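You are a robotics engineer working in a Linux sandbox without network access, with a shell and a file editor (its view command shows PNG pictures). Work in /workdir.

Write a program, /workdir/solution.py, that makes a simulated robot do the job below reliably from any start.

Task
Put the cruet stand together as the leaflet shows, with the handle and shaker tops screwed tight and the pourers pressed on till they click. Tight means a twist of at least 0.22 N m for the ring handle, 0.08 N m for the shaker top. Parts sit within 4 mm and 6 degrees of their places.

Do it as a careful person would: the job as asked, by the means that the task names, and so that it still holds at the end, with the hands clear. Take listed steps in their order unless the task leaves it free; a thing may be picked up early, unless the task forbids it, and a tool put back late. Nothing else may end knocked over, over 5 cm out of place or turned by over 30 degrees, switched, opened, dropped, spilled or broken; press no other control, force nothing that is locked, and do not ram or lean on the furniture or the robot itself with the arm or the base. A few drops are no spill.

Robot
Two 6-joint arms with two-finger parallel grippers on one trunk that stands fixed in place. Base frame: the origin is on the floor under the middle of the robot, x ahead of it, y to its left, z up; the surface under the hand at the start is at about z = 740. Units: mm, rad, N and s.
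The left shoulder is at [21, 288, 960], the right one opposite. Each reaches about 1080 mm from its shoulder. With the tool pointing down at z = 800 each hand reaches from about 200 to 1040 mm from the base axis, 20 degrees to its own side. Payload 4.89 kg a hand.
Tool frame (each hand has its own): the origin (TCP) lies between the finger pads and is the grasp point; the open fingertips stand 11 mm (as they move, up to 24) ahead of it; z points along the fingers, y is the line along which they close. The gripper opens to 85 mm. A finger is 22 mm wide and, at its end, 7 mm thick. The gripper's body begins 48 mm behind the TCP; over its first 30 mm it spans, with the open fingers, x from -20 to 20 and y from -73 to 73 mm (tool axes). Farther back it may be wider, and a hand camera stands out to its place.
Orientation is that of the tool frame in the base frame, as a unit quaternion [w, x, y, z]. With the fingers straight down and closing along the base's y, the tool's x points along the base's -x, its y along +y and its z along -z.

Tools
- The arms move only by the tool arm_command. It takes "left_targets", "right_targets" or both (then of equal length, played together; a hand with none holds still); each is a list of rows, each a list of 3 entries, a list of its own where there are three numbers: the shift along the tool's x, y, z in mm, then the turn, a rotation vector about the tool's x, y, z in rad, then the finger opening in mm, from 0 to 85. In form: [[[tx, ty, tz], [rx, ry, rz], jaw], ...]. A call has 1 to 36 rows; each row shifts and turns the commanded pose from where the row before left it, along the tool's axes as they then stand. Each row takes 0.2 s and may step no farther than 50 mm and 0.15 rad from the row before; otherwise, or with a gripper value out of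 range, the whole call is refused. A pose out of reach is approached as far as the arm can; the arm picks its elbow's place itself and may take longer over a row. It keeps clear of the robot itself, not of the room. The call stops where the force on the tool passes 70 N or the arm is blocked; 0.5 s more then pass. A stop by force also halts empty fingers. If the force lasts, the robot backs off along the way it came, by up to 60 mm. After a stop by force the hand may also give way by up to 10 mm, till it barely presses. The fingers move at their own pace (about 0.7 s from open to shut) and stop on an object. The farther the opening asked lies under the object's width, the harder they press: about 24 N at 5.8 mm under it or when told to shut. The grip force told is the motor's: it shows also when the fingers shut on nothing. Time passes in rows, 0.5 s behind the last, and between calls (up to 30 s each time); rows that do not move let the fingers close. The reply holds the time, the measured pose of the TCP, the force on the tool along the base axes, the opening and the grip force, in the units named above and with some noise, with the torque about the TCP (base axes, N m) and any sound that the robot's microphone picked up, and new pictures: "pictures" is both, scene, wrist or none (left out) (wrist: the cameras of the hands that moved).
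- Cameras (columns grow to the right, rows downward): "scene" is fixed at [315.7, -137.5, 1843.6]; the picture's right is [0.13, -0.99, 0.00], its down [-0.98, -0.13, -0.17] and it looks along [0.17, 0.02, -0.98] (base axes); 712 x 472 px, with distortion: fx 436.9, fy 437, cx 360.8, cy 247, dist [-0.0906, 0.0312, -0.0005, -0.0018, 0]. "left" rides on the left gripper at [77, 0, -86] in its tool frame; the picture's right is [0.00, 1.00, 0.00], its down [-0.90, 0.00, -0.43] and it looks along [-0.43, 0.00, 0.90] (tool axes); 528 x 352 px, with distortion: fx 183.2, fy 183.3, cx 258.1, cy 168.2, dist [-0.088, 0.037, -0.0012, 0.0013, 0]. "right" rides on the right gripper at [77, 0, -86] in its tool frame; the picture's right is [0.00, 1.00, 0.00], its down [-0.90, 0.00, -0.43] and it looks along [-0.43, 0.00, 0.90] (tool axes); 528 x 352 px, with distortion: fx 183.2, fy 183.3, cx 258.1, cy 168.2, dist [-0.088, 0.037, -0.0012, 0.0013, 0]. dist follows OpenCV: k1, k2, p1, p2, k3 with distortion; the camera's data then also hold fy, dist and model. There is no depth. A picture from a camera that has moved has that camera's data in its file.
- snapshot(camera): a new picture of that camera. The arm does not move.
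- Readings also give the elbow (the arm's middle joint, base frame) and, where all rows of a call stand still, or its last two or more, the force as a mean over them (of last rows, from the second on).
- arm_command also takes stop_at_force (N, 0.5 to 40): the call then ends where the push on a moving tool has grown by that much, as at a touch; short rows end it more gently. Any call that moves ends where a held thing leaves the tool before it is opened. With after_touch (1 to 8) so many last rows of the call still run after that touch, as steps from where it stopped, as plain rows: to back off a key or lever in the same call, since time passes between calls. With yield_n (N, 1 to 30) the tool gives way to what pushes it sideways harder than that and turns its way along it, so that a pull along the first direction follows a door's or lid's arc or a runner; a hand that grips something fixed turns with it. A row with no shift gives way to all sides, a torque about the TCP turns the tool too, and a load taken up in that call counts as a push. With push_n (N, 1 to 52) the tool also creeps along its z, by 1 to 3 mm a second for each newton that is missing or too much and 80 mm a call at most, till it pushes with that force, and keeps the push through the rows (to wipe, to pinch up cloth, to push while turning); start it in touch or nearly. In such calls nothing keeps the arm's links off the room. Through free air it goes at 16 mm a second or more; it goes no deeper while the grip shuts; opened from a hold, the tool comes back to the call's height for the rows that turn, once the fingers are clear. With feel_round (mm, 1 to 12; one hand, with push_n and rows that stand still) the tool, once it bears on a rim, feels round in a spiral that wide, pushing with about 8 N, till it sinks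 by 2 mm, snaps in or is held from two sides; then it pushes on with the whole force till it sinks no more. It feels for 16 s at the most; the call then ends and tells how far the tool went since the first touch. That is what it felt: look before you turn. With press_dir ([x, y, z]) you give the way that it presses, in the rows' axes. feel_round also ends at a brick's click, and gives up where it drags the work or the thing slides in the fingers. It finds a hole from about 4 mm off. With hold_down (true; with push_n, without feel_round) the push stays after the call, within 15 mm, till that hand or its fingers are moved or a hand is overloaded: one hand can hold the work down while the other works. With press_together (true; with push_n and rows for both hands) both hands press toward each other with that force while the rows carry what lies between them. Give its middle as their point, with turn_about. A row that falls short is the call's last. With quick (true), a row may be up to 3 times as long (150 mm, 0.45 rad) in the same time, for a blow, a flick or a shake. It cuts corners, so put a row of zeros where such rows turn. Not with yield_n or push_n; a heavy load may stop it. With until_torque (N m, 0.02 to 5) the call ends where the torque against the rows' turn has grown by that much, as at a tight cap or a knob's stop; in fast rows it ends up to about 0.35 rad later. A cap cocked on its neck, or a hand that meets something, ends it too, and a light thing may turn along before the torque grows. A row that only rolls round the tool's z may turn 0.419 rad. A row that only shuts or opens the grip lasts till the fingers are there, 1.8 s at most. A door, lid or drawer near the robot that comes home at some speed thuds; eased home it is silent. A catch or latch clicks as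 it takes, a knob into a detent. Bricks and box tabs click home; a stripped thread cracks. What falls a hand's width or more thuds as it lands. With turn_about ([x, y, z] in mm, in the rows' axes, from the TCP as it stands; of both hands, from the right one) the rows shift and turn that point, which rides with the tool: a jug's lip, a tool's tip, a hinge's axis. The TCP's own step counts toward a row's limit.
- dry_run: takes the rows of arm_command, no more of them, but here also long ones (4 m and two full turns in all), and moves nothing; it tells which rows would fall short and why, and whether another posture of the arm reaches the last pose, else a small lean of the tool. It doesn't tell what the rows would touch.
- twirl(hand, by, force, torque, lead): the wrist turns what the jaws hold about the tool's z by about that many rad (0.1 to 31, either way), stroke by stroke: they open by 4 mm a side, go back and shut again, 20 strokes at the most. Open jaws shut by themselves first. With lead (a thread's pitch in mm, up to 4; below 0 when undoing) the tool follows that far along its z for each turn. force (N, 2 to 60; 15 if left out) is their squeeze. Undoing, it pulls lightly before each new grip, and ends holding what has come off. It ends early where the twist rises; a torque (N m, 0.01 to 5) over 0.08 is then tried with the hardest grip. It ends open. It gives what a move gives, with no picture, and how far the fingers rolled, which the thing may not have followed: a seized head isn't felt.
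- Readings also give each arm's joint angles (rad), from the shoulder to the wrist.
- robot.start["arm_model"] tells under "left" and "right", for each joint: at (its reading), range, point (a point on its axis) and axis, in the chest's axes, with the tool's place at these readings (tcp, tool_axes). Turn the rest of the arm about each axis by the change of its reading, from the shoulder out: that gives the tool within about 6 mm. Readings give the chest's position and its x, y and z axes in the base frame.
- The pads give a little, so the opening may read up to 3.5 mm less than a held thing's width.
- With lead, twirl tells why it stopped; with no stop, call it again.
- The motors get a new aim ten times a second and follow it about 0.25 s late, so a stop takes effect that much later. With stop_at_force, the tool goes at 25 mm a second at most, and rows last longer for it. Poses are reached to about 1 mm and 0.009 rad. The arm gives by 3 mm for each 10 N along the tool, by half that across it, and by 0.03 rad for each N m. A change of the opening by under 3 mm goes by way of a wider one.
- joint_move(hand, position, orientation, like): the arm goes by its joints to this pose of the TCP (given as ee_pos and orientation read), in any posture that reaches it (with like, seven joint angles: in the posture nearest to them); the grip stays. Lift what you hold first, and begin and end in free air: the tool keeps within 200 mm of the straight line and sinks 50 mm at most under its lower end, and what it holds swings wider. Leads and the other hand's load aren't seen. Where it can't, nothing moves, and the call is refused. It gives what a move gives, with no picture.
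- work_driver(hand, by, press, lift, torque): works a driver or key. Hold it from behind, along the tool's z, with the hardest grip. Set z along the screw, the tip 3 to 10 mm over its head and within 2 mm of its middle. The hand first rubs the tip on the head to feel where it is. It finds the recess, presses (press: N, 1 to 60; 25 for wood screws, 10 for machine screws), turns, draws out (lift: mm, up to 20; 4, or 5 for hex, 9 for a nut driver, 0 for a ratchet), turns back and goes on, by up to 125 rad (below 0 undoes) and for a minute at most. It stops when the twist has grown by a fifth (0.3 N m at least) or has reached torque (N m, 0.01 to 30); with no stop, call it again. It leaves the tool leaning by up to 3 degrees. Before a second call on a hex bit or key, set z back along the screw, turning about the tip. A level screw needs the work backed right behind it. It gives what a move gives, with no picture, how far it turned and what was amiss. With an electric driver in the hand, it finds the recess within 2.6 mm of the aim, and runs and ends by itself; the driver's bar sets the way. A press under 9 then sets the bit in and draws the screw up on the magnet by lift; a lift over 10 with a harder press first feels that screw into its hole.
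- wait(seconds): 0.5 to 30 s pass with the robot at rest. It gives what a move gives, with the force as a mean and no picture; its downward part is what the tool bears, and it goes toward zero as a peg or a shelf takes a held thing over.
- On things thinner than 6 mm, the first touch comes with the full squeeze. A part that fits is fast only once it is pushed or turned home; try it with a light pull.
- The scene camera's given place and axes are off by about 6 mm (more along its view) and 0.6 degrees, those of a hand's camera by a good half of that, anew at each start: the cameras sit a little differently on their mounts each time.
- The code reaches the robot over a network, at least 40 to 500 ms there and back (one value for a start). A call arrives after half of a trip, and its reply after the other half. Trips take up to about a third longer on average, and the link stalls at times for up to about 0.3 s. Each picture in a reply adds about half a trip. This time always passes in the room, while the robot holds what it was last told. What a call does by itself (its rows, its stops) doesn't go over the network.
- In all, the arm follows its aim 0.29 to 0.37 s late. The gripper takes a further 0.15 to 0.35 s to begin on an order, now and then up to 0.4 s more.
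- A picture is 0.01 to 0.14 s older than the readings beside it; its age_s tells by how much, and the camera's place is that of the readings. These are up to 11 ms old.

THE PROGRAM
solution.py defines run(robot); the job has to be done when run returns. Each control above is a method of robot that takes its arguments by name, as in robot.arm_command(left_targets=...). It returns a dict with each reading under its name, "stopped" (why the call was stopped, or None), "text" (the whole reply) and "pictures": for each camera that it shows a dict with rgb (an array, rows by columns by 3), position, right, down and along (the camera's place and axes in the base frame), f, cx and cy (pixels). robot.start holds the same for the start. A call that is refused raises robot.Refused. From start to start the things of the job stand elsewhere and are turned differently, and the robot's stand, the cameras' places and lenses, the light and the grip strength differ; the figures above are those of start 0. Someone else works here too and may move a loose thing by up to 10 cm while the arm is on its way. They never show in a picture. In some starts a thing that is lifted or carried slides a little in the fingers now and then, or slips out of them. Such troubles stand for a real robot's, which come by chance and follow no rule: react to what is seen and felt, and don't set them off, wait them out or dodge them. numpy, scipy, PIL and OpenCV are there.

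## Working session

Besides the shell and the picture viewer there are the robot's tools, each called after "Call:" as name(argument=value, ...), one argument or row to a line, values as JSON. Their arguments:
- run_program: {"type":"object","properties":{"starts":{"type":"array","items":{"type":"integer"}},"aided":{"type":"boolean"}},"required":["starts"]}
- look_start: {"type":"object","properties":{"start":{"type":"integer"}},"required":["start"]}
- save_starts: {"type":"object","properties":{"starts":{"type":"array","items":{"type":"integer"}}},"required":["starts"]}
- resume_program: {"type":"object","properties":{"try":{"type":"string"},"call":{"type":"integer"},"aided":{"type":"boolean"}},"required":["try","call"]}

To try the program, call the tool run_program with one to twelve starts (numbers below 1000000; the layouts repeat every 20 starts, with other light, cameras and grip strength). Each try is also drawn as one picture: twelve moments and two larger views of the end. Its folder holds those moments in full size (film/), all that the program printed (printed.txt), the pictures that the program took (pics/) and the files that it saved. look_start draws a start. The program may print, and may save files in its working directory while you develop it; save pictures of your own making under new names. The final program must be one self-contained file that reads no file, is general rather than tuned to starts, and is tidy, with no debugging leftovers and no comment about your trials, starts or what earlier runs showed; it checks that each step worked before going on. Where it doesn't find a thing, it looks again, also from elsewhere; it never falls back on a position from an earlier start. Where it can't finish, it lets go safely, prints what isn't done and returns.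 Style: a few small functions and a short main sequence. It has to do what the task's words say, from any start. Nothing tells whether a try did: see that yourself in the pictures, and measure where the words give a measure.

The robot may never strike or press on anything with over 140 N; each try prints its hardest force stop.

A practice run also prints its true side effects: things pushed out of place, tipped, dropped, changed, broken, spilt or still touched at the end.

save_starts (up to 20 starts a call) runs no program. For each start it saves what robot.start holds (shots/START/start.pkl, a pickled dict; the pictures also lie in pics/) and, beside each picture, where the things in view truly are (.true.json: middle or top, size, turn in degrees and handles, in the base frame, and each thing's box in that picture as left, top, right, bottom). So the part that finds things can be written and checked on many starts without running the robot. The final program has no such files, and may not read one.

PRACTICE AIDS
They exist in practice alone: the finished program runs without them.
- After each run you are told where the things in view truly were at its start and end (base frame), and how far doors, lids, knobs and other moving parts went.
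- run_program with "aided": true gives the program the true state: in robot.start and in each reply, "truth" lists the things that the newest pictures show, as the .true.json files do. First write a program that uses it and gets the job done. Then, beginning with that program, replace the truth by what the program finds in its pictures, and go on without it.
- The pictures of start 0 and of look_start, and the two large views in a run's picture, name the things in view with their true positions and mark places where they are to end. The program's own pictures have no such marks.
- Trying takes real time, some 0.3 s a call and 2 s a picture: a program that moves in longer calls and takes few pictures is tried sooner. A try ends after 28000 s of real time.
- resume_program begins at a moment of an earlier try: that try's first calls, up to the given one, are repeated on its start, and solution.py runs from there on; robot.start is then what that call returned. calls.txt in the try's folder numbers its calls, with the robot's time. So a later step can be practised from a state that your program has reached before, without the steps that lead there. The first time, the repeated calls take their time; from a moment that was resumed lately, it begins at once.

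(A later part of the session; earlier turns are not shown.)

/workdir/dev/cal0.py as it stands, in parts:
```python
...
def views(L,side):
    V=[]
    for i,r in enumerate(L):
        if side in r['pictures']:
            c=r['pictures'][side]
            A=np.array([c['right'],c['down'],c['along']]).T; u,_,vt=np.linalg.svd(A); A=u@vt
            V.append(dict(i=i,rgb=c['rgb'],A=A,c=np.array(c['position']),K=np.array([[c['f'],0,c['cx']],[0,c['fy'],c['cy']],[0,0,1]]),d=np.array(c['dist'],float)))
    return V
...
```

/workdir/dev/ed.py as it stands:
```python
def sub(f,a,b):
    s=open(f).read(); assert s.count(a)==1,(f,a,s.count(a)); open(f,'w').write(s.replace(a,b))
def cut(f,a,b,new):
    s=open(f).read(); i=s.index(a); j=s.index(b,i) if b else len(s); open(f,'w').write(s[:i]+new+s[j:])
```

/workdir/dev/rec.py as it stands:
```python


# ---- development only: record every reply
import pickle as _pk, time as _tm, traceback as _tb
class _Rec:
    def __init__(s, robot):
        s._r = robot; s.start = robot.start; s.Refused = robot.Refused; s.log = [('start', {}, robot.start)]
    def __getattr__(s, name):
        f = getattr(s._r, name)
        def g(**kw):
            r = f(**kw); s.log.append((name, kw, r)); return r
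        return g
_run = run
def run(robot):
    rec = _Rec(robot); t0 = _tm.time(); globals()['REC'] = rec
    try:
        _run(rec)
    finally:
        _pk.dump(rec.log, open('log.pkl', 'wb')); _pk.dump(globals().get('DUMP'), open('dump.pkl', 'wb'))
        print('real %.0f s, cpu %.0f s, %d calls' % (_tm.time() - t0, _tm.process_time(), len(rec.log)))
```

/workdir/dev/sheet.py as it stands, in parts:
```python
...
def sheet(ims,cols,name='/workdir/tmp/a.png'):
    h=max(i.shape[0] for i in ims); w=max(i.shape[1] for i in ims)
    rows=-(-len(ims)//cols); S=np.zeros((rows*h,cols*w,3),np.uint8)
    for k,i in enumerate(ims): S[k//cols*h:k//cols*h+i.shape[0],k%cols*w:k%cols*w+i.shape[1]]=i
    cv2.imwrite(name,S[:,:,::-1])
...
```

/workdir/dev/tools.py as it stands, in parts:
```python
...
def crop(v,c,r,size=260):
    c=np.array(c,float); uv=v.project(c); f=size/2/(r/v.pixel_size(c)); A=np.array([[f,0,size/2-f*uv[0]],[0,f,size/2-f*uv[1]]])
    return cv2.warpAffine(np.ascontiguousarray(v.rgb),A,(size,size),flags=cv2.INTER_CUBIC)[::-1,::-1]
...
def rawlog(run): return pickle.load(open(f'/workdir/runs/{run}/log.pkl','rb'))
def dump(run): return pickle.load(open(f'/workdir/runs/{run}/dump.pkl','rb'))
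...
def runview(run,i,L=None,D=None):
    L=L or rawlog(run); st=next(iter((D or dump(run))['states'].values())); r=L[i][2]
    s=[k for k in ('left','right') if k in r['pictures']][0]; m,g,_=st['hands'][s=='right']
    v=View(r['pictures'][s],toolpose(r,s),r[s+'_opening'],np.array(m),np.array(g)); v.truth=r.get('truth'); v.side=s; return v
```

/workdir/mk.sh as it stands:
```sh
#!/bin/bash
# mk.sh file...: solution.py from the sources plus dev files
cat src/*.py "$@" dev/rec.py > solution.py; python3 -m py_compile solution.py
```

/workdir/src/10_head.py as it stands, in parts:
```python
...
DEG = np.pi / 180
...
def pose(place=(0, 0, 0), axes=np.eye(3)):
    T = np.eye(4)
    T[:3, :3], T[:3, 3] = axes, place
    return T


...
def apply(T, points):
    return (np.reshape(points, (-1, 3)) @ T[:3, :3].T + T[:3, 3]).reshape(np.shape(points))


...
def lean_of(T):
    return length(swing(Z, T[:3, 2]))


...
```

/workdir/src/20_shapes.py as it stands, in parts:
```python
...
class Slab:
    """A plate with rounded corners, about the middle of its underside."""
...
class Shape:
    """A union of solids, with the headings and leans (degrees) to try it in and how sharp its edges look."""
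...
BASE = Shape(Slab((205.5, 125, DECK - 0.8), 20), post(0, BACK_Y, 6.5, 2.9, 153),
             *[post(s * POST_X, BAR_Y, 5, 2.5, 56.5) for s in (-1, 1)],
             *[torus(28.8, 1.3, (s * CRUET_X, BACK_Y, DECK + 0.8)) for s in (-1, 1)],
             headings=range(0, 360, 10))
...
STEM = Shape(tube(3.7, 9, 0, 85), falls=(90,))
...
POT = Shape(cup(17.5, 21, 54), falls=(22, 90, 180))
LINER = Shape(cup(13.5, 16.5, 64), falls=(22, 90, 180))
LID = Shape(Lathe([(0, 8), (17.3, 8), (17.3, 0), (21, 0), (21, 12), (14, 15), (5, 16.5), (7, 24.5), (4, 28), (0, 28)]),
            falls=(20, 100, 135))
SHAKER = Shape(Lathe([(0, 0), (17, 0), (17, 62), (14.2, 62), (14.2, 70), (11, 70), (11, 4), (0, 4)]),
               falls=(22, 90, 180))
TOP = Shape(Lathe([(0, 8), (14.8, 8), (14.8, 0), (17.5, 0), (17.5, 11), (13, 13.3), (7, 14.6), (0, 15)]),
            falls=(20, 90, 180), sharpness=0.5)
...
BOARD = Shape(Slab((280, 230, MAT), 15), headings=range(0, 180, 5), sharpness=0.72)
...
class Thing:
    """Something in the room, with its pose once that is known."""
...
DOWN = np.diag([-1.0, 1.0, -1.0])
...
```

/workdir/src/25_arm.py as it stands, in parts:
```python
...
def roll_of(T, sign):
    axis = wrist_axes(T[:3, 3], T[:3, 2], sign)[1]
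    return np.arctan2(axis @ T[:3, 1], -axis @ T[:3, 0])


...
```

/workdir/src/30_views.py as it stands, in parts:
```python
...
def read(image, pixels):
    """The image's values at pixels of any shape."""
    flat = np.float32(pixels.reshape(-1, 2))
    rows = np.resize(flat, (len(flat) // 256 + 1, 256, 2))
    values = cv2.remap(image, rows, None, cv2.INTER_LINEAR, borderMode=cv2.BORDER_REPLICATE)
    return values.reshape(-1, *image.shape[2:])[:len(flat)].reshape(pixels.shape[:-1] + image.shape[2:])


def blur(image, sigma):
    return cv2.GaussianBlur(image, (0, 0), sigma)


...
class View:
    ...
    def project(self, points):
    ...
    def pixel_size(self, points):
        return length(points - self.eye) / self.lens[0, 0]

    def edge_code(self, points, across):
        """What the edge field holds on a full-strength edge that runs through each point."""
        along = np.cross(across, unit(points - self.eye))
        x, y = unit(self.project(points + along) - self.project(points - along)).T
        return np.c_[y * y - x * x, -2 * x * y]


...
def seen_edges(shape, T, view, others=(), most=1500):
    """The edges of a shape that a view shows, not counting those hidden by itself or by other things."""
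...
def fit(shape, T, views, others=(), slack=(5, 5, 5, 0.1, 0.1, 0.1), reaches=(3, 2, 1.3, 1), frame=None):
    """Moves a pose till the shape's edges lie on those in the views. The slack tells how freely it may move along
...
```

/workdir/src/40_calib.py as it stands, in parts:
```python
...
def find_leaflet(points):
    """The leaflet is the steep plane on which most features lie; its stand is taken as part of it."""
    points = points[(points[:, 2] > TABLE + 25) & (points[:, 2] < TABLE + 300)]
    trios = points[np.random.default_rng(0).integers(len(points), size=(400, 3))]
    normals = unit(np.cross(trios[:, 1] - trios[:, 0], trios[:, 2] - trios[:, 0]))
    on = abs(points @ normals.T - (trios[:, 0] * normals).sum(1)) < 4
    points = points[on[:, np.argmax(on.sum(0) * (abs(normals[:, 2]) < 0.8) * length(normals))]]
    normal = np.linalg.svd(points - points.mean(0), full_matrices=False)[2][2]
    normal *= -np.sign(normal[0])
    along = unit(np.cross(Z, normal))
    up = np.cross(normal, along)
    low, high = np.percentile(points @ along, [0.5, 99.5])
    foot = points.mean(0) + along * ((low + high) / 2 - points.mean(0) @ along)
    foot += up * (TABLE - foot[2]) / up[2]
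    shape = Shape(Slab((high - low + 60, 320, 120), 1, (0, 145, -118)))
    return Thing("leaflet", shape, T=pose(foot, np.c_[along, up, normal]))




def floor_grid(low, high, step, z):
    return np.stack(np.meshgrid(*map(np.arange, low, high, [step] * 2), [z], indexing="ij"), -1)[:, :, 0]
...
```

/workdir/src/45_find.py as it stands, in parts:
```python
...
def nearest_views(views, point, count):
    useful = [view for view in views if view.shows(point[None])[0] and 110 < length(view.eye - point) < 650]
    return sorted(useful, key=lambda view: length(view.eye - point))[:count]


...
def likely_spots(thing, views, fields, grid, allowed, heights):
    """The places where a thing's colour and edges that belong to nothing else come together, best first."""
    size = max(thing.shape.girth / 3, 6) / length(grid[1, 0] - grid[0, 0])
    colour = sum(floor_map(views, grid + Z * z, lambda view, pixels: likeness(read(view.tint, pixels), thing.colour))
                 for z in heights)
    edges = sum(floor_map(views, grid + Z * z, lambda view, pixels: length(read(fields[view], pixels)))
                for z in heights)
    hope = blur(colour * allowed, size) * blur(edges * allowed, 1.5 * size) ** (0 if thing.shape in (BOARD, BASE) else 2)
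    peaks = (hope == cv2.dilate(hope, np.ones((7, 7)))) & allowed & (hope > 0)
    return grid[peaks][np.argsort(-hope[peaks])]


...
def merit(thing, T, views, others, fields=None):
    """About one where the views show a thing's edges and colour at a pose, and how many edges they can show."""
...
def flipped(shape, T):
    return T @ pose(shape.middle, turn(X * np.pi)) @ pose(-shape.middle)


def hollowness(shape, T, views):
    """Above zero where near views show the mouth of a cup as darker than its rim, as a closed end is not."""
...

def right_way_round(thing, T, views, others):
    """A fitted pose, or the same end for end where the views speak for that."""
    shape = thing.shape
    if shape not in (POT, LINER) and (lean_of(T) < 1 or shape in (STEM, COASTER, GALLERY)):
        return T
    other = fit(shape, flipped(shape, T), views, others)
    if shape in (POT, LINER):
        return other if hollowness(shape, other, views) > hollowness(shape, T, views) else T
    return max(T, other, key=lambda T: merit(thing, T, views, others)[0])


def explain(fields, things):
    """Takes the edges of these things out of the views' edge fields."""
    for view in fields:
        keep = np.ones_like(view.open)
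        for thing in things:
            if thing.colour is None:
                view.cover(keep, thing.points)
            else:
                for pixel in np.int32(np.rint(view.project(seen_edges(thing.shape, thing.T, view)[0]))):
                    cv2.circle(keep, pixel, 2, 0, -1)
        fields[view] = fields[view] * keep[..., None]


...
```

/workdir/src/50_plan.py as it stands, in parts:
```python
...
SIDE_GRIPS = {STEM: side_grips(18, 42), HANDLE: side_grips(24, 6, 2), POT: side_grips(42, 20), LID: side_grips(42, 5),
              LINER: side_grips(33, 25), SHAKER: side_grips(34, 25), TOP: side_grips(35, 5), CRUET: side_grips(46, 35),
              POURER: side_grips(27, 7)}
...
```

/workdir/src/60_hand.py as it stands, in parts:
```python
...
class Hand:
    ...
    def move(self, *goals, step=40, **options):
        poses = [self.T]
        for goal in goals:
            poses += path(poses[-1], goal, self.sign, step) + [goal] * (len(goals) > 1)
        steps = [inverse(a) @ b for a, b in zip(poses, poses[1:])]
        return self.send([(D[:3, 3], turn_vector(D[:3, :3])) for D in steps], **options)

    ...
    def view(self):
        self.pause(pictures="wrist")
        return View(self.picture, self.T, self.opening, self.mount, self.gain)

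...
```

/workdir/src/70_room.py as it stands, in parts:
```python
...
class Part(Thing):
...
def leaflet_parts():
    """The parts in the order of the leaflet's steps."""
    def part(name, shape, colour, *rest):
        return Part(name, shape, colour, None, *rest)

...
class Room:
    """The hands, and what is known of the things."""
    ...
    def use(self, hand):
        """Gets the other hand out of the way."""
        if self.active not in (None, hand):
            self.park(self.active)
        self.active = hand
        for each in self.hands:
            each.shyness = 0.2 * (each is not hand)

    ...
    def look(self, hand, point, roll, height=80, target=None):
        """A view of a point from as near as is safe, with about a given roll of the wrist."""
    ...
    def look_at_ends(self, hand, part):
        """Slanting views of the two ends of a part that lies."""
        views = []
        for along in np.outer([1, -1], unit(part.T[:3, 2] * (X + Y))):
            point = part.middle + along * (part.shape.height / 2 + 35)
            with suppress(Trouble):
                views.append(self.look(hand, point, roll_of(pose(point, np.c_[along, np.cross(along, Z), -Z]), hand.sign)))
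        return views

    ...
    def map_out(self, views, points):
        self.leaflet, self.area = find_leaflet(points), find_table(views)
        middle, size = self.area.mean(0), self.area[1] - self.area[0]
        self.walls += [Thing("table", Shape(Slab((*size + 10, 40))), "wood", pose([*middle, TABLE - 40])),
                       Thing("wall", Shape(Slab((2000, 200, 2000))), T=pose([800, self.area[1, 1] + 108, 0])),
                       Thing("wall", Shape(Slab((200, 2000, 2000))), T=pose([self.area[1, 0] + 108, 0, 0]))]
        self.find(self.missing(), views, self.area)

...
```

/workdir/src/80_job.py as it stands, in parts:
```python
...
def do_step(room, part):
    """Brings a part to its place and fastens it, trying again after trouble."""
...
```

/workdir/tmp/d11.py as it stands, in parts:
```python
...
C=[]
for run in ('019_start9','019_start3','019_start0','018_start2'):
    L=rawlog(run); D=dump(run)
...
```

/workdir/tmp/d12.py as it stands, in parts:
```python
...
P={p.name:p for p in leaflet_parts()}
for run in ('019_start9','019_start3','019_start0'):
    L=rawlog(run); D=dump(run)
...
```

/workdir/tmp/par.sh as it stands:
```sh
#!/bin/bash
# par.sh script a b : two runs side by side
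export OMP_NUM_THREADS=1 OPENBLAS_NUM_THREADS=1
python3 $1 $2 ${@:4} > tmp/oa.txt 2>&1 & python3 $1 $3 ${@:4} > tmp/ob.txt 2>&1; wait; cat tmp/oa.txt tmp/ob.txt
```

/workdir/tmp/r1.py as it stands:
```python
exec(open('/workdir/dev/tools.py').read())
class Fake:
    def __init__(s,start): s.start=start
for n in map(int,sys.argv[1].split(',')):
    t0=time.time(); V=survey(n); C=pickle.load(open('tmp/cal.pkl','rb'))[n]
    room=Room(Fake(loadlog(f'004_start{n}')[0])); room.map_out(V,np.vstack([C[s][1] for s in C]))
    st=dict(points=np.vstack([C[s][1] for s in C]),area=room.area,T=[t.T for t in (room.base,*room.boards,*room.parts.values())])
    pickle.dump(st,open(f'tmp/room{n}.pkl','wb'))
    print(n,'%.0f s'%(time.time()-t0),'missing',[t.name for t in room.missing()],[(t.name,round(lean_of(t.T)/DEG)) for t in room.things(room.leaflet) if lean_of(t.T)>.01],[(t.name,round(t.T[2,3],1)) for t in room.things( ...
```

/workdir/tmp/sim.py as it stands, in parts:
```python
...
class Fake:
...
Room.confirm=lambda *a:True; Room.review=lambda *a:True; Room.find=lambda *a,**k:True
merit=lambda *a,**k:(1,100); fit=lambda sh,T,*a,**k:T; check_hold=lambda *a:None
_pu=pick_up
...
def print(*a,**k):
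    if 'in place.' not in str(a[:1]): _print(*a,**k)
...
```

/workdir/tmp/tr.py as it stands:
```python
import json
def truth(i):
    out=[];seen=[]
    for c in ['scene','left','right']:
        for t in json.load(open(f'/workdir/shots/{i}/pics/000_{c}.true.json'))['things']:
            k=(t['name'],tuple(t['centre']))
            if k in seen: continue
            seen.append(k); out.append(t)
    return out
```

View /workdir/start0/pics/000_scene.png

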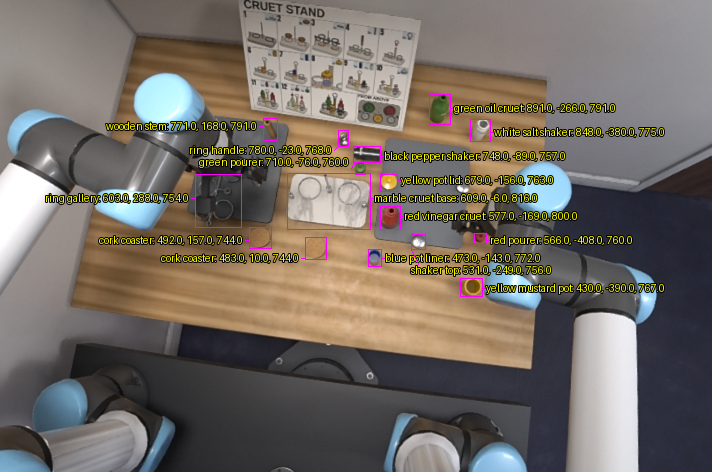

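```bash
cd /workdir; cat dev/sheet.py; cat > tmp/e1.py <<'E'
exec(open('/workdir/dev/tools.py').read())
P={p.name:p for p in leaflet_parts()}
run='019_start0'; L=rawlog(run); D=dump(run); ims=[]
for n,name,T in D['fits']:
    if name in('pepper shaker','salt shaker') and n<560:
        p=P[name]; sh=p.shape
        ks=[k for k in range(n-6,n+1) if L[k][2]['pictures']][-2:]; vs=[runview(run,k,L,D) for k in ks]
        print(n,name,lean_of(T)/DEG)
        for v in vs: ims.append(crop(v,apply(T,sh.middle),55,300))
st=D['states'][41]; V=[runview(run,k,L,D) for k in range(1,42) if L[k][2]['pictures']]
T=np.array(st['T'][3+9]); 
for v in nearest_views(V,apply(T,SHAKER.middle),6): ims.append(crop(v,apply(T,SHAKER.middle),55,300))
sheet(ims,4)
E
python3 tmp/e1.py
```

```text
import pickle, cv2, numpy as np, sys, glob
def load(run):
    return pickle.load(open(glob.glob(f'/workdir/runs/{run}*/**/log.pkl',recursive=True)[0],'rb'))
def sheet(ims,cols,name='/workdir/tmp/a.png'):
    h=max(i.shape[0] for i in ims); w=max(i.shape[1] for i in ims)
    rows=-(-len(ims)//cols); S=np.zeros((rows*h,cols*w,3),np.uint8)
    for k,i in enumerate(ims): S[k//cols*h:k//cols*h+i.shape[0],k%cols*w:k%cols*w+i.shape[1]]=i
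    cv2.imwrite(name,S[:,:,::-1])
def up(im,f): return cv2.resize(np.ascontiguousarray(im),None,fx=f,fy=f,interpolation=cv2.INTER_CUBIC)
273 salt shaker 2.7566891544001777e-26
293 pepper shaker 91.39203332261863
313 pepper shaker 7.726949648853151e-28
```

View /workdir/tmp/a.png

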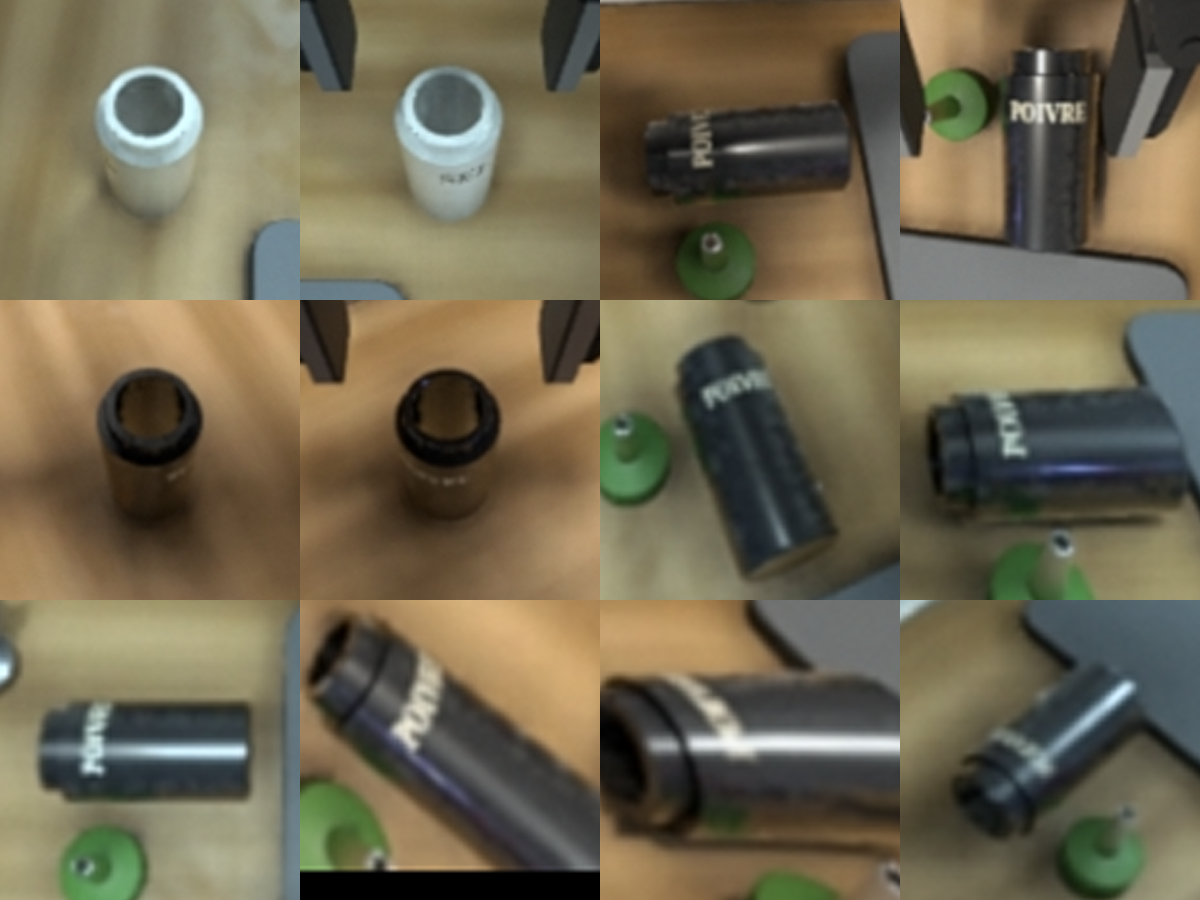

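```bash
cd /workdir; cat > tmp/e2.py <<'E'
exec(open('/workdir/dev/tools.py').read())
P={p.name:p for p in leaflet_parts()}
def resp(sh,T,views):
    e=[]
    for v in views:
        p,a=seen_edges(sh,T,v); e+=list((read(v.field,v.project(p))*v.edge_code(p,a)).sum(1))
    return np.array(e)
def cmp(tag,name,T,vs):
    sh=P[name].shape
    sl=(3,3,0.3,0,0,0) if lean_of(T)<.2 or lean_of(T)>3 else (4,4,1,.1,.1,.1)
    A=fit(sh,T,vs,(),sl); G=fit(sh,flipped(sh,T),vs,(),sl); a,g=resp(sh,A,vs),resp(sh,G,vs)
    print(tag,name,'%.0f'%(lean_of(T)/DEG),len(vs),'mean %.2f %.2f n %d %d'%(a.mean(),g.mean(),len(a),len(g)),'diff',[round(((a-b).sum()-(g-b).sum())/len(vs),1) for b in (0,.1,.2,.3)])
for run in ('019_start9','019_start3','019_start0','018_start2'):
    L=rawlog(run); D=dump(run)
    for n,name,T in D['fits']:
        if name in P and (name in('liner','pot','salt shaker','pepper shaker') or lean_of(T)>1) and n<560:
            ks=[k for k in range(n-6,n+1) if L[k][2]['pictures']][-2:]; vs=[runview(run,k,L,D) for k in ks]
            cmp(run[4:]+' %d'%n,name,T,vs)
    V=[runview(run,k,L,D) for k in range(1,42) if L[k][2]['pictures']]; st=next(iter(D['states'].values()))
    for k,name in enumerate(P):
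        T=np.array(st['T'][3+k]); sh=P[name].shape
        if sh in (POT,LINER,SHAKER) or lean_of(T)>1: cmp('  survey',name,T,nearest_views(V,apply(T,sh.middle),5))
E
python3 tmp/e2.py
```

```text
start9 216 pot 0 2 mean 0.89 0.91 n 267 182 diff [np.float32(35.7), np.float32(31.5), np.float32(27.2), np.float32(23.0)]
start9 237 liner 89 2 mean 0.82 0.81 n 186 158 diff [np.float32(12.5), np.float32(11.1), np.float32(9.7), np.float32(8.3)]
start9 242 liner 90 2 mean 0.86 0.86 n 157 183 diff [np.float32(-11.2), np.float32(-9.9), np.float32(-8.6), np.float32(-7.3)]
start9 258 liner 0 2 mean 0.81 0.84 n 230 171 diff [np.float32(21.0), np.float32(18.1), np.float32(15.1), np.float32(12.2)]
start9 277 liner 87 2 mean 0.80 0.85 n 196 158 diff [np.float32(11.3), np.float32(9.4), np.float32(7.5), np.float32(5.6)]
start9 298 liner 0 2 mean 0.79 0.87 n 229 172 diff [np.float32(14.9), np.float32(12.0), np.float32(9.2), np.float32(6.3)]
start9 344 salt shaker 0 2 mean 0.72 0.61 n 283 179 diff [np.float32(47.4), np.float32(42.2), np.float32(37.0), np.float32(31.8)]
start9 365 pepper shaker 0 2 mean 0.64 0.41 n 284 179 diff [np.float32(54.0), np.float32(48.7), np.float32(43.5), np.float32(38.2)]
start9 451 red cruet 88 2 mean 0.77 0.32 n 223 225 diff [np.float32(49.6), np.float32(49.7), np.float32(49.8), np.float32(49.9)]
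start9 518 red cruet 98 2 mean 0.08 0.03 n 129 111 diff [np.float32(3.3), np.float32(2.4), np.float32(1.5), np.float32(0.6)]
start9 540 red cruet 84 2 mean 0.30 0.22 n 267 215 diff [np.float32(17.2), np.float32(14.6), np.float32(12.0), np.float32(9.4)]
  survey pot 0 5 mean 0.87 0.90 n 607 416 diff [np.float32(30.6), np.float32(26.8), np.float32(22.9), np.float32(19.1)]
  survey liner 90 5 mean 0.78 0.74 n 439 399 diff [np.float32(9.3), np.float32(8.5), np.float32(7.7), np.float32(6.9)]
  survey salt shaker 0 5 mean 0.66 0.54 n 740 472 diff [np.float32(46.0), np.float32(40.7), np.float32(35.3), np.float32(30.0)]
  survey pepper shaker 0 4 mean 0.65 0.51 n 577 378 diff [np.float32(45.0), np.float32(40.0), np.float32(35.0), np.float32(30.0)]
  survey red cruet 88 5 mean 0.70 0.30 n 641 740 diff [np.float32(45.2), np.float32(47.1), np.float32(49.1), np.float32(51.1)]
start3 253 pot 0 2 mean 0.80 0.79 n 262 181 diff [np.float32(33.3), np.float32(29.2), np.float32(25.2), np.float32(21.1)]
start3 277 liner 0 2 mean 0.86 0.87 n 232 170 diff [np.float32(25.2), np.float32(22.1), np.float32(19.0), np.float32(15.9)]
start3 322 salt shaker 0 2 mean 0.66 0.55 n 283 178 diff [np.float32(43.6), np.float32(38.3), np.float32(33.1), np.float32(27.8)]
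start3 347 pepper shaker 0 2 mean 0.65 0.47 n 282 178 diff [np.float32(49.7), np.float32(44.5), np.float32(39.3), np.float32(34.1)]
start3 525 green cruet 89 2 mean 0.67 0.28 n 254 214 diff [np.float32(54.9), np.float32(52.9), np.float32(50.9), np.float32(48.9)]
start3 529 green cruet 89 2 mean 0.72 0.31 n 225 223 diff [np.float32(47.3), np.float32(47.2), np.float32(47.1), np.float32(47.0)]
  survey pot 0 5 mean 0.80 0.82 n 675 458 diff [np.float32(32.9), np.float32(28.5), np.float32(24.2), np.float32(19.8)]
  survey liner 0 5 mean 0.81 0.78 n 600 430 diff [np.float32(30.1), np.float32(26.7), np.float32(23.3), np.float32(19.9)]
  survey salt shaker 0 5 mean 0.57 0.54 n 685 436 diff [np.float32(32.0), np.float32(27.0), np.float32(22.1), np.float32(17.1)]
  survey pepper shaker 0 5 mean 0.68 0.54 n 709 450 diff [np.float32(48.8), np.float32(43.6), np.float32(38.4), np.float32(33.3)]
start0 208 pot 0 2 mean 0.83 0.82 n 267 181 diff [np.float32(36.2), np.float32(31.9), np.float32(27.6), np.float32(23.3)]
start0 229 liner 0 2 mean 0.79 0.77 n 232 171 diff [np.float32(25.7), np.float32(22.6), np.float32(19.6), np.float32(16.5)]
start0 273 salt shaker 0 2 mean 0.67 0.49 n 287 176 diff [np.float32(52.1), np.float32(46.5), np.float32(41.0), np.float32(35.4)]
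start0 293 pepper shaker 91 2 mean 0.49 0.46 n 219 173 diff [np.float32(13.9), np.float32(11.6), np.float32(9.3), np.float32(7.0)]
start0 313 pepper shaker 0 2 mean 0.55 0.37 n 283 177 diff [np.float32(45.4), np.float32(40.1), np.float32(34.8), np.float32(29.5)]
  survey pot 0 3 mean 0.83 0.83 n 405 265 diff [np.float32(38.8), np.float32(34.1), np.float32(29.5), np.float32(24.8)]
  survey liner 0 5 mean 0.86 0.87 n 590 433 diff [np.float32(26.9), np.float32(23.8), np.float32(20.6), np.float32(17.5)]
  survey salt shaker 0 5 mean 0.62 0.58 n 681 469 diff [np.float32(29.3), np.float32(25.1), np.float32(20.8), np.float32(16.6)]
  survey pepper shaker 90 5 mean 0.51 0.36 n 608 555 diff [np.float32(21.3), np.float32(20.2), np.float32(19.1), np.float32(18.1)]
start2 370 pot 0 2 mean 0.75 0.76 n 267 181 diff [np.float32(31.5), np.float32(27.2), np.float32(22.9), np.float32(18.6)]
start2 399 salt shaker 26 2 mean 0.53 0.45 n 287 179 diff [np.float32(35.1), np.float32(29.7), np.float32(24.3), np.float32(18.9)]
start2 422 liner 0 2 mean 0.82 0.79 n 230 172 diff [np.float32(26.4), np.float32(23.5), np.float32(20.6), np.float32(17.7)]
start2 487 salt shaker 0 2 mean 0.73 0.58 n 282 179 diff [np.float32(51.3), np.float32(46.1), np.float32(41.0), np.float32(35.8)]
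start2 517 pepper shaker 0 2 mean 0.67 0.43 n 288 177 diff [np.float32(58.0), np.float32(52.4), np.float32(46.9), np.float32(41.3)]
  survey pot 0 5 mean 0.77 0.81 n 640 441 diff [np.float32(27.6), np.float32(23.6), np.float32(19.6), np.float32(15.7)]
  survey liner 0 5 mean 0.75 0.70 n 567 400 diff [np.float32(29.5), np.float32(26.2), np.float32(22.9), np.float32(19.5)]
  survey salt shaker 26 5 mean 0.66 0.64 n 722 455 diff [np.float32(37.8), np.float32(32.5), np.float32(27.1), np.float32(21.8)]
  survey pepper shaker 0 5 mean 0.75 0.60 n 626 432 diff [np.float32(42.1), np.float32(38.2), np.float32(34.3), np.float32(30.5)]
```

```bash
cd /workdir; cat > tmp/ed1.py <<'E'
exec(open('dev/ed.py').read())
cut('src/45_find.py','def right_way_round','def explain','''def right_way_round(thing, T, views, others):
    """A fitted pose, or the same end for end where the views speak for that."""
    def support(T):
        worth, count = merit(thing, T, views, others)
        return hollowness(shape, T, views) if shape in (POT, LINER) else (worth - 0.5) * count

    shape = thing.shape
    if shape in (POT, LINER, SHAKER) or lean_of(T) > 1 and shape is not STEM:
        return max(T, fit(shape, flipped(shape, T), views, others), key=support)
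    return T


''')
E
python3 tmp/ed1.py; cat > tmp/e3.py <<'E'
exec(open('/workdir/dev/tools.py').read())
P={p.name:p for p in leaflet_parts()}
def cmp(tag,name,T,vs):
    p=P[name]; sh=p.shape
    G=fit(sh,flipped(sh,T),vs); a,g=merit(p,T,vs,()),merit(p,G,vs,())
    print(tag,name,'%.0f'%(lean_of(T)/DEG),len(vs),'%.2f %.2f n %d %d'%(a[0],g[0],a[1],g[1]),'diff %.1f'%(((a[0]-.5)*a[1]-(g[0]-.5)*g[1])/len(vs)))
for run in ('019_start9','019_start3','019_start0','018_start2'):
    L=rawlog(run); D=dump(run)
    for n,name,T in D['fits']:
        if name in P and P[name].shape in (TOP,SHAKER,LID):
            ks=[k for k in range(n-6,n+1) if L[k][2]['pictures']][-2:]; vs=[runview(run,k,L,D) for k in ks]
            cmp(run[4:]+' %d'%n,name,T,vs)
    V=[runview(run,k,L,D) for k in range(1,42) if L[k][2]['pictures']]; st=next(iter(D['states'].values()))
    for k,name in enumerate(P):
        T=np.array(st['T'][3+k]); sh=P[name].shape
        if sh in (TOP,SHAKER): cmp('  survey',name,T,nearest_views(V,apply(T,sh.middle),5))
E
python3 tmp/e3.py
```

```text
start9 324 lid 0 2 1.11 0.73 n 202 232 diff 35.1
start9 344 salt shaker 0 2 1.16 1.24 n 283 178 diff 28.6
start9 365 pepper shaker 0 2 1.02 1.09 n 284 177 diff 22.5
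start9 388 salt top 0 2 1.43 0.93 n 105 197 diff 6.7
start9 455 pepper top 0 2 0.70 0.60 n 105 195 diff 1.0
  survey salt shaker 0 5 1.08 1.01 n 740 471 diff 37.5
  survey pepper shaker 0 4 1.06 0.99 n 577 381 diff 33.9
  survey salt top 0 5 1.46 1.27 n 269 482 diff -22.4
  survey pepper top 0 5 0.31 0.41 n 227 411 diff -1.4
start3 300 lid 0 2 1.09 0.88 n 200 232 diff 14.8
start3 322 salt shaker 0 2 1.05 0.95 n 283 177 diff 37.5
start3 347 pepper shaker 0 2 1.01 0.98 n 282 178 diff 29.3
start3 374 salt top 0 2 1.33 0.82 n 105 196 diff 12.6
start3 440 pepper top 0 2 1.35 0.96 n 105 198 diff -0.7
  survey salt shaker 0 5 0.94 0.95 n 687 452 diff 19.2
  survey pepper shaker 0 5 1.11 1.15 n 707 455 diff 27.6
  survey salt top 0 5 1.59 1.39 n 247 486 diff -32.6
  survey pepper top 0 5 1.53 1.42 n 252 430 diff -27.1
start0 252 lid 0 2 1.06 0.68 n 202 230 diff 35.6
start0 273 salt shaker 0 2 1.07 1.04 n 287 176 diff 33.6
start0 293 pepper shaker 91 2 0.71 0.73 n 222 168 diff 4.2
start0 313 pepper shaker 0 2 0.89 0.93 n 283 176 diff 17.0
start0 341 salt top 0 2 1.21 0.79 n 104 198 diff 8.4
start0 400 pepper top 0 2 1.06 0.60 n 105 194 diff 19.3
  survey salt shaker 0 5 1.01 0.97 n 681 468 diff 25.6
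  survey pepper shaker 90 5 0.81 0.67 n 607 559 diff 18.6
  survey salt top 0 5 1.11 0.98 n 244 452 diff -13.7
  survey pepper top 8 5 0.88 1.00 n 247 450 diff -26.1
start2 399 salt shaker 26 2 0.87 0.75 n 287 179 diff 30.7
start2 456 lid 0 2 1.05 0.69 n 202 230 diff 34.0
start2 487 salt shaker 0 2 1.18 0.94 n 282 179 diff 56.8
start2 517 pepper shaker 0 2 1.07 1.09 n 286 176 diff 29.9
start2 555 salt top 0 2 1.52 1.01 n 105 198 diff 3.3
start2 674 pepper top 0 2 1.35 0.82 n 104 198 diff 12.0
  survey salt shaker 26 5 1.09 1.11 n 724 455 diff 29.6
  survey pepper shaker 0 5 1.23 1.17 n 627 430 diff 33.4
  survey salt top 0 5 1.53 1.35 n 270 479 diff -26.2
  survey pepper top 0 5 1.12 0.88 n 266 491 diff -4.0
```

```bash
cd /workdir; cat > tmp/ed1.py <<'E'
exec(open('dev/ed.py').read())
cut('src/45_find.py','def right_way_round','def explain','''def right_way_round(thing, T, views, others):
    """A fitted pose, or the same end for end where the views speak for that."""
    def support(T):
        worth, count = merit(thing, T, views, others)
        return hollowness(shape, T, views) if shape in (POT, LINER) else \\
            (worth - (0.5 if shape is SHAKER else 0.75)) * count

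    shape = thing.shape
    close = all(view.pixel_size(T[:3, 3]) < 1.4 for view in views)
    if shape in (POT, LINER, SHAKER) or shape is TOP and close or lean_of(T) > 1 and shape not in (STEM, TOP):
        return max(T, fit(shape, flipped(shape, T), views, others), key=support)
    return T


''')
sub('src/70_room.py','''            with suppress(Trouble):
                views.append(self.look(hand, point, roll_of(pose(point, np.c_[along, np.cross(along, Z), -Z]), hand.sign)))
''','''            facing = pose(point, np.c_[along, np.cross(along, Z), -Z])
            with suppress(Trouble):
                views.append(self.look(hand, point, roll_of(facing, hand.sign)))
''')
sub('src/40_calib.py','''normal]))




def floor_grid''','''normal]))


def floor_grid''')
E
python3 tmp/ed1.py; awk 'length>120{print FILENAME": "FNR}' src/*.py; sed -i 's/^merit=lambda \*a,\*\*k:(1,100);/merit=lambda *a,**k:(1,100);/' tmp/sim.py; time tmp/par.sh tmp/r1.py 0,2,3 9,14,18
```

```text
src/45_find.py: 25
0 85 s missing [] [('pepper shaker', 91), ('pepper top', 9)] []
2 78 s missing [] [('gallery', 5), ('salt shaker', 26)] []
3 87 s missing [] [('left coaster', 17), ('right coaster', 10), ('gallery', 4)] []
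9 84 s missing [] [('liner', 92), ('red cruet', 88)] []
14 79 s missing [] [('right coaster', 11), ('gallery', 2), ('green pourer', 107)] []
18 84 s missing [] [('gallery', 4), ('ring handle', 104), ('salt top', 10)] []
real	4m11.179s
user	8m5.045s
sys	0m2.320s
```

```bash
cd /workdir; sed -n 23,27p src/45_find.py; grep -n "def right_way_round" -A14 src/45_find.py; cat > tmp/ed1.py <<'E'
exec(open('dev/ed.py').read())
sub('src/45_find.py','''    hope = blur(colour * allowed, size) * blur(edges * allowed, 1.5 * size) ** (0 if thing.shape in (BOARD, BASE) else 2)
''','''    hope = blur(colour * allowed, size)
    if thing.shape not in (BOARD, BASE):
        hope *= blur(edges * allowed, 1.5 * size) ** 2
''')
E
python3 tmp/ed1.py; time tmp/par.sh tmp/sim.py 3,0 9,14
```

```text
    edges = sum(floor_map(views, grid + Z * z, lambda view, pixels: length(read(fields[view], pixels)))
                for z in heights)
    hope = blur(colour * allowed, size) * blur(edges * allowed, 1.5 * size) ** (0 if thing.shape in (BOARD, BASE) else 2)
    peaks = (hope == cv2.dilate(hope, np.ones((7, 7)))) & allowed & (hope > 0)
    return grid[peaks][np.argsort(-hope[peaks])]
76:def right_way_round(thing, T, views, others):
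77-    """A fitted pose, or the same end for end where the views speak for that."""
78-    def support(T):
79-        worth, count = merit(thing, T, views, others)
80-        return hollowness(shape, T, views) if shape in (POT, LINER) else \
81-            (worth - (0.5 if shape is SHAKER else 0.75)) * count
82-
83-    shape = thing.shape
84-    close = all(view.pixel_size(T[:3, 3]) < 1.4 for view in views)
85-    if shape in (POT, LINER, SHAKER) or shape is TOP and close or lean_of(T) > 1 and shape not in (STEM, TOP):
86-        return max(T, fit(shape, flipped(shape, T), views, others), key=support)
87-    return T
88-
89-
90-def explain(fields, things):

== start 3
Traceback (most recent call last):
  File "/workdir/tmp/sim.py", line 44, in <module>
    try: assemble(room)
         ~~~~~~~~^^^^^^
  File "/workdir/tmp/sim.py", line 26, in assemble
    for p in room.parts.values(): do_step(room,p)
                                  ~~~~~~~^^^^^^^^
  File "/workdir/src/80_job.py", line 344, in do_step
    bring(room, part)
    ~~~~~^^^^^^^^^^^^
  File "/workdir/src/80_job.py", line 289, in bring
    plan = plan_step(room, part)
  File "/workdir/src/80_job.py", line 282, in plan_step
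    if set_aside(room, each):
       ~~~~~~~~~^^^^^^^^^^^^
  File "/workdir/src/80_job.py", line 99, in set_aside
    ways = [False] + [True] * (lean_of(part.T) > 1 and part.shape in SIDE_GRIPS)
                     ~~~~~~~^~~~~~~~~~~~~~~~~~~~~~~~~~~~~~~~~~~~~~~~~~~~~~~~~~~~
TypeError: can't multiply sequence by non-int of type 'numpy.bool'

== start 9
  left coaster: l tilt 0 w53/69;  right coaster: l tilt 0 w53/69;  gallery: l tilt 0 w34/50;  stem: l tilt 0 w18/34;  ring handle: l tilt 0 w24/40; range 180  pot: r tilt 25 w42/58;Standing the liner on a free spot.
  liner: r tilt 60 w33/49;  liner: r tilt 0 w33/49;  lid: r tilt 12 w14/30;  salt shaker: r tilt 0 w34/50;  pepper shaker: r tilt 0 w34/50;  salt top: r tilt 0 w35/51; range 180 range 180 range 180  pepper top: r tilt 0 w35/51; range 138 range 138 range 143  green cruet: r tilt 12 w46/62;Standing the red cruet on a free spot.
  red cruet: r tilt 60 w46/62;  red cruet: r tilt 25 w46/62;  green pourer: r tilt 0 w27/43;  red pourer: r tilt 0 w27/43;
 438 calls 112 pics 780.0 s; cpu 78

== start 14
  left coaster: l tilt 0 w53/69;Traceback (most recent call last):
  File "/workdir/tmp/sim.py", line 44, in <module>
    try: assemble(room)
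         ~~~~~~~~^^^^^^
  File "/workdir/tmp/sim.py", line 26, in assemble
    for p in room.parts.values(): do_step(room,p)
                                  ~~~~~~~^^^^^^^^
  File "/workdir/src/80_job.py", line 344, in do_step
    bring(room, part)
    ~~~~~^^^^^^^^^^^^
  File "/workdir/src/80_job.py", line 289, in bring
    plan = plan_step(room, part)
  File "/workdir/src/80_job.py", line 282, in plan_step
    if set_aside(room, each):
       ~~~~~~~~~^^^^^^^^^^^^
  File "/workdir/src/80_job.py", line 99, in set_aside
    ways = [False] + [True] * (lean_of(part.T) > 1 and part.shape in SIDE_GRIPS)
                     ~~~~~~~^~~~~~~~~~~~~~~~~~~~~~~~~~~~~~~~~~~~~~~~~~~~~~~~~~~~
TypeError: can't multiply sequence by non-int of type 'numpy.bool'
real	1m23.458s
user	1m24.183s
sys	0m0.682s
```

```bash
cd /workdir; cat > tmp/ed1.py <<'E'
exec(open('dev/ed.py').read())
sub('src/80_job.py','''    ways = [False] + [True] * (lean_of(part.T) > 1 and part.shape in SIDE_GRIPS)
''','''    ways = (False, True) if lean_of(part.T) > 1 and part.shape in SIDE_GRIPS else (False,)
''')
E
python3 tmp/ed1.py
cat > tmp/sim2.py <<'E'
__name__='x'
exec(open('/workdir/tmp/sim.py').read())
def load(run,call):
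    st=dump(run)['states'][call]; rob=Fake(rawlog(run)[0][2]); room=Room(rob); room.find=lambda *a:True
    global find_table,find_leaflet
    find_table=lambda v:np.array(st['area']); find_leaflet=lambda p: Thing("leaflet", Shape(Slab((st['leaflet'][1], 320, 120), 1, (0, 145, -118))), T=np.array(st['leaflet'][0]))
    room.walls=[Thing("trunk", Shape(Slab((380, 380, 1600), 150)), T=np.eye(4))]; room.map_out([],None)
    for t,T in zip((room.base,*room.boards,*room.parts.values()),st['T']): t.T=np.array(T)
    for p,s in zip(room.parts.values(),st['seated']): p.seated=s
    for h in room.hands: h.move(pose([420, h.sign * 400, 1090], DOWN))
    room.use(room.hands[1]); return rob,room
if sys.argv[1:]:
    run=sys.argv[1]; S=dump(run)['states']; call=int(sys.argv[2]) if sys.argv[2:] else max(S); rob,room=load(run,call); t0=time.time()
    for p in room.parts.values():
        if not p.seated: print(p.name,p.middle,lean_of(p.T)/DEG,p.T[:3,2])
    print(room.leaflet.T,room.leaflet.shape.half)
    try:
        for p in room.parts.values():
            if not p.seated: do_step(room,p)
    except Trouble as e: print('GAVE UP',e)
    print('cpu',time.time()-t0)
E
(python3 tmp/sim2.py 019_start3 > tmp/o1.txt 2>&1 &  python3 tmp/sim.py 3 > tmp/o2.txt 2>&1; wait; cat tmp/o1.txt tmp/o2.txt)
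```

```text
green pourer [926.49 -10.84 751.38] 105.65962950043661 [ 0.69  0.67 -0.27]
red pourer [672.57  84.02 760.  ] 1.3491746737987627e-25 [0. 0. 1.]
[[ -0.01   0.5   -0.87 795.76]
 [ -1.    -0.01   0.01 229.75]
 [  0.     0.87   0.5  740.  ]
 [  0.     0.     0.     1.  ]] [225.4 160.   60. ]
Laying the green pourer on a free spot.
  green pourer: r tilt 150 w27/36;Standing the green pourer on a free spot.
  green pourer: l tilt 60 w27/43;  green pourer: l tilt 0 w27/43;  red pourer: l tilt 0 w27/43;cpu 13.828715085983276

== start 3
Standing the left coaster on a free spot.
  left coaster: l tilt 0 w53/69;  left coaster: l tilt 0 w53/69;  right coaster: l tilt 8 w53/69;  gallery: l tilt 0 w34/50;  stem: l tilt 0 w18/34;  ring handle: l tilt 0 w24/40; range 180  pot: l tilt 25 w42/58;  liner: l tilt 0 w33/49;  lid: l tilt 0 w14/30;  salt shaker: l tilt 0 w34/50;  pepper shaker: r tilt 0 w34/50;  salt top: l tilt 0 w35/51; range 63 range 63 range 69  pepper top: l tilt 0 w35/51; range 180 range 180 range 180  green cruet: l tilt 12 w46/62;  red cruet: r tilt 12 w46/62;  green pourer: r tilt 45 w27/43;  red pourer: l tilt 0 w27/43;
 447 calls 110 pics 772.4000000000001 s; cpu 77
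```

```bash
cd /workdir; ./mk.sh dev/dbg.py
```

```text
(no output)
```

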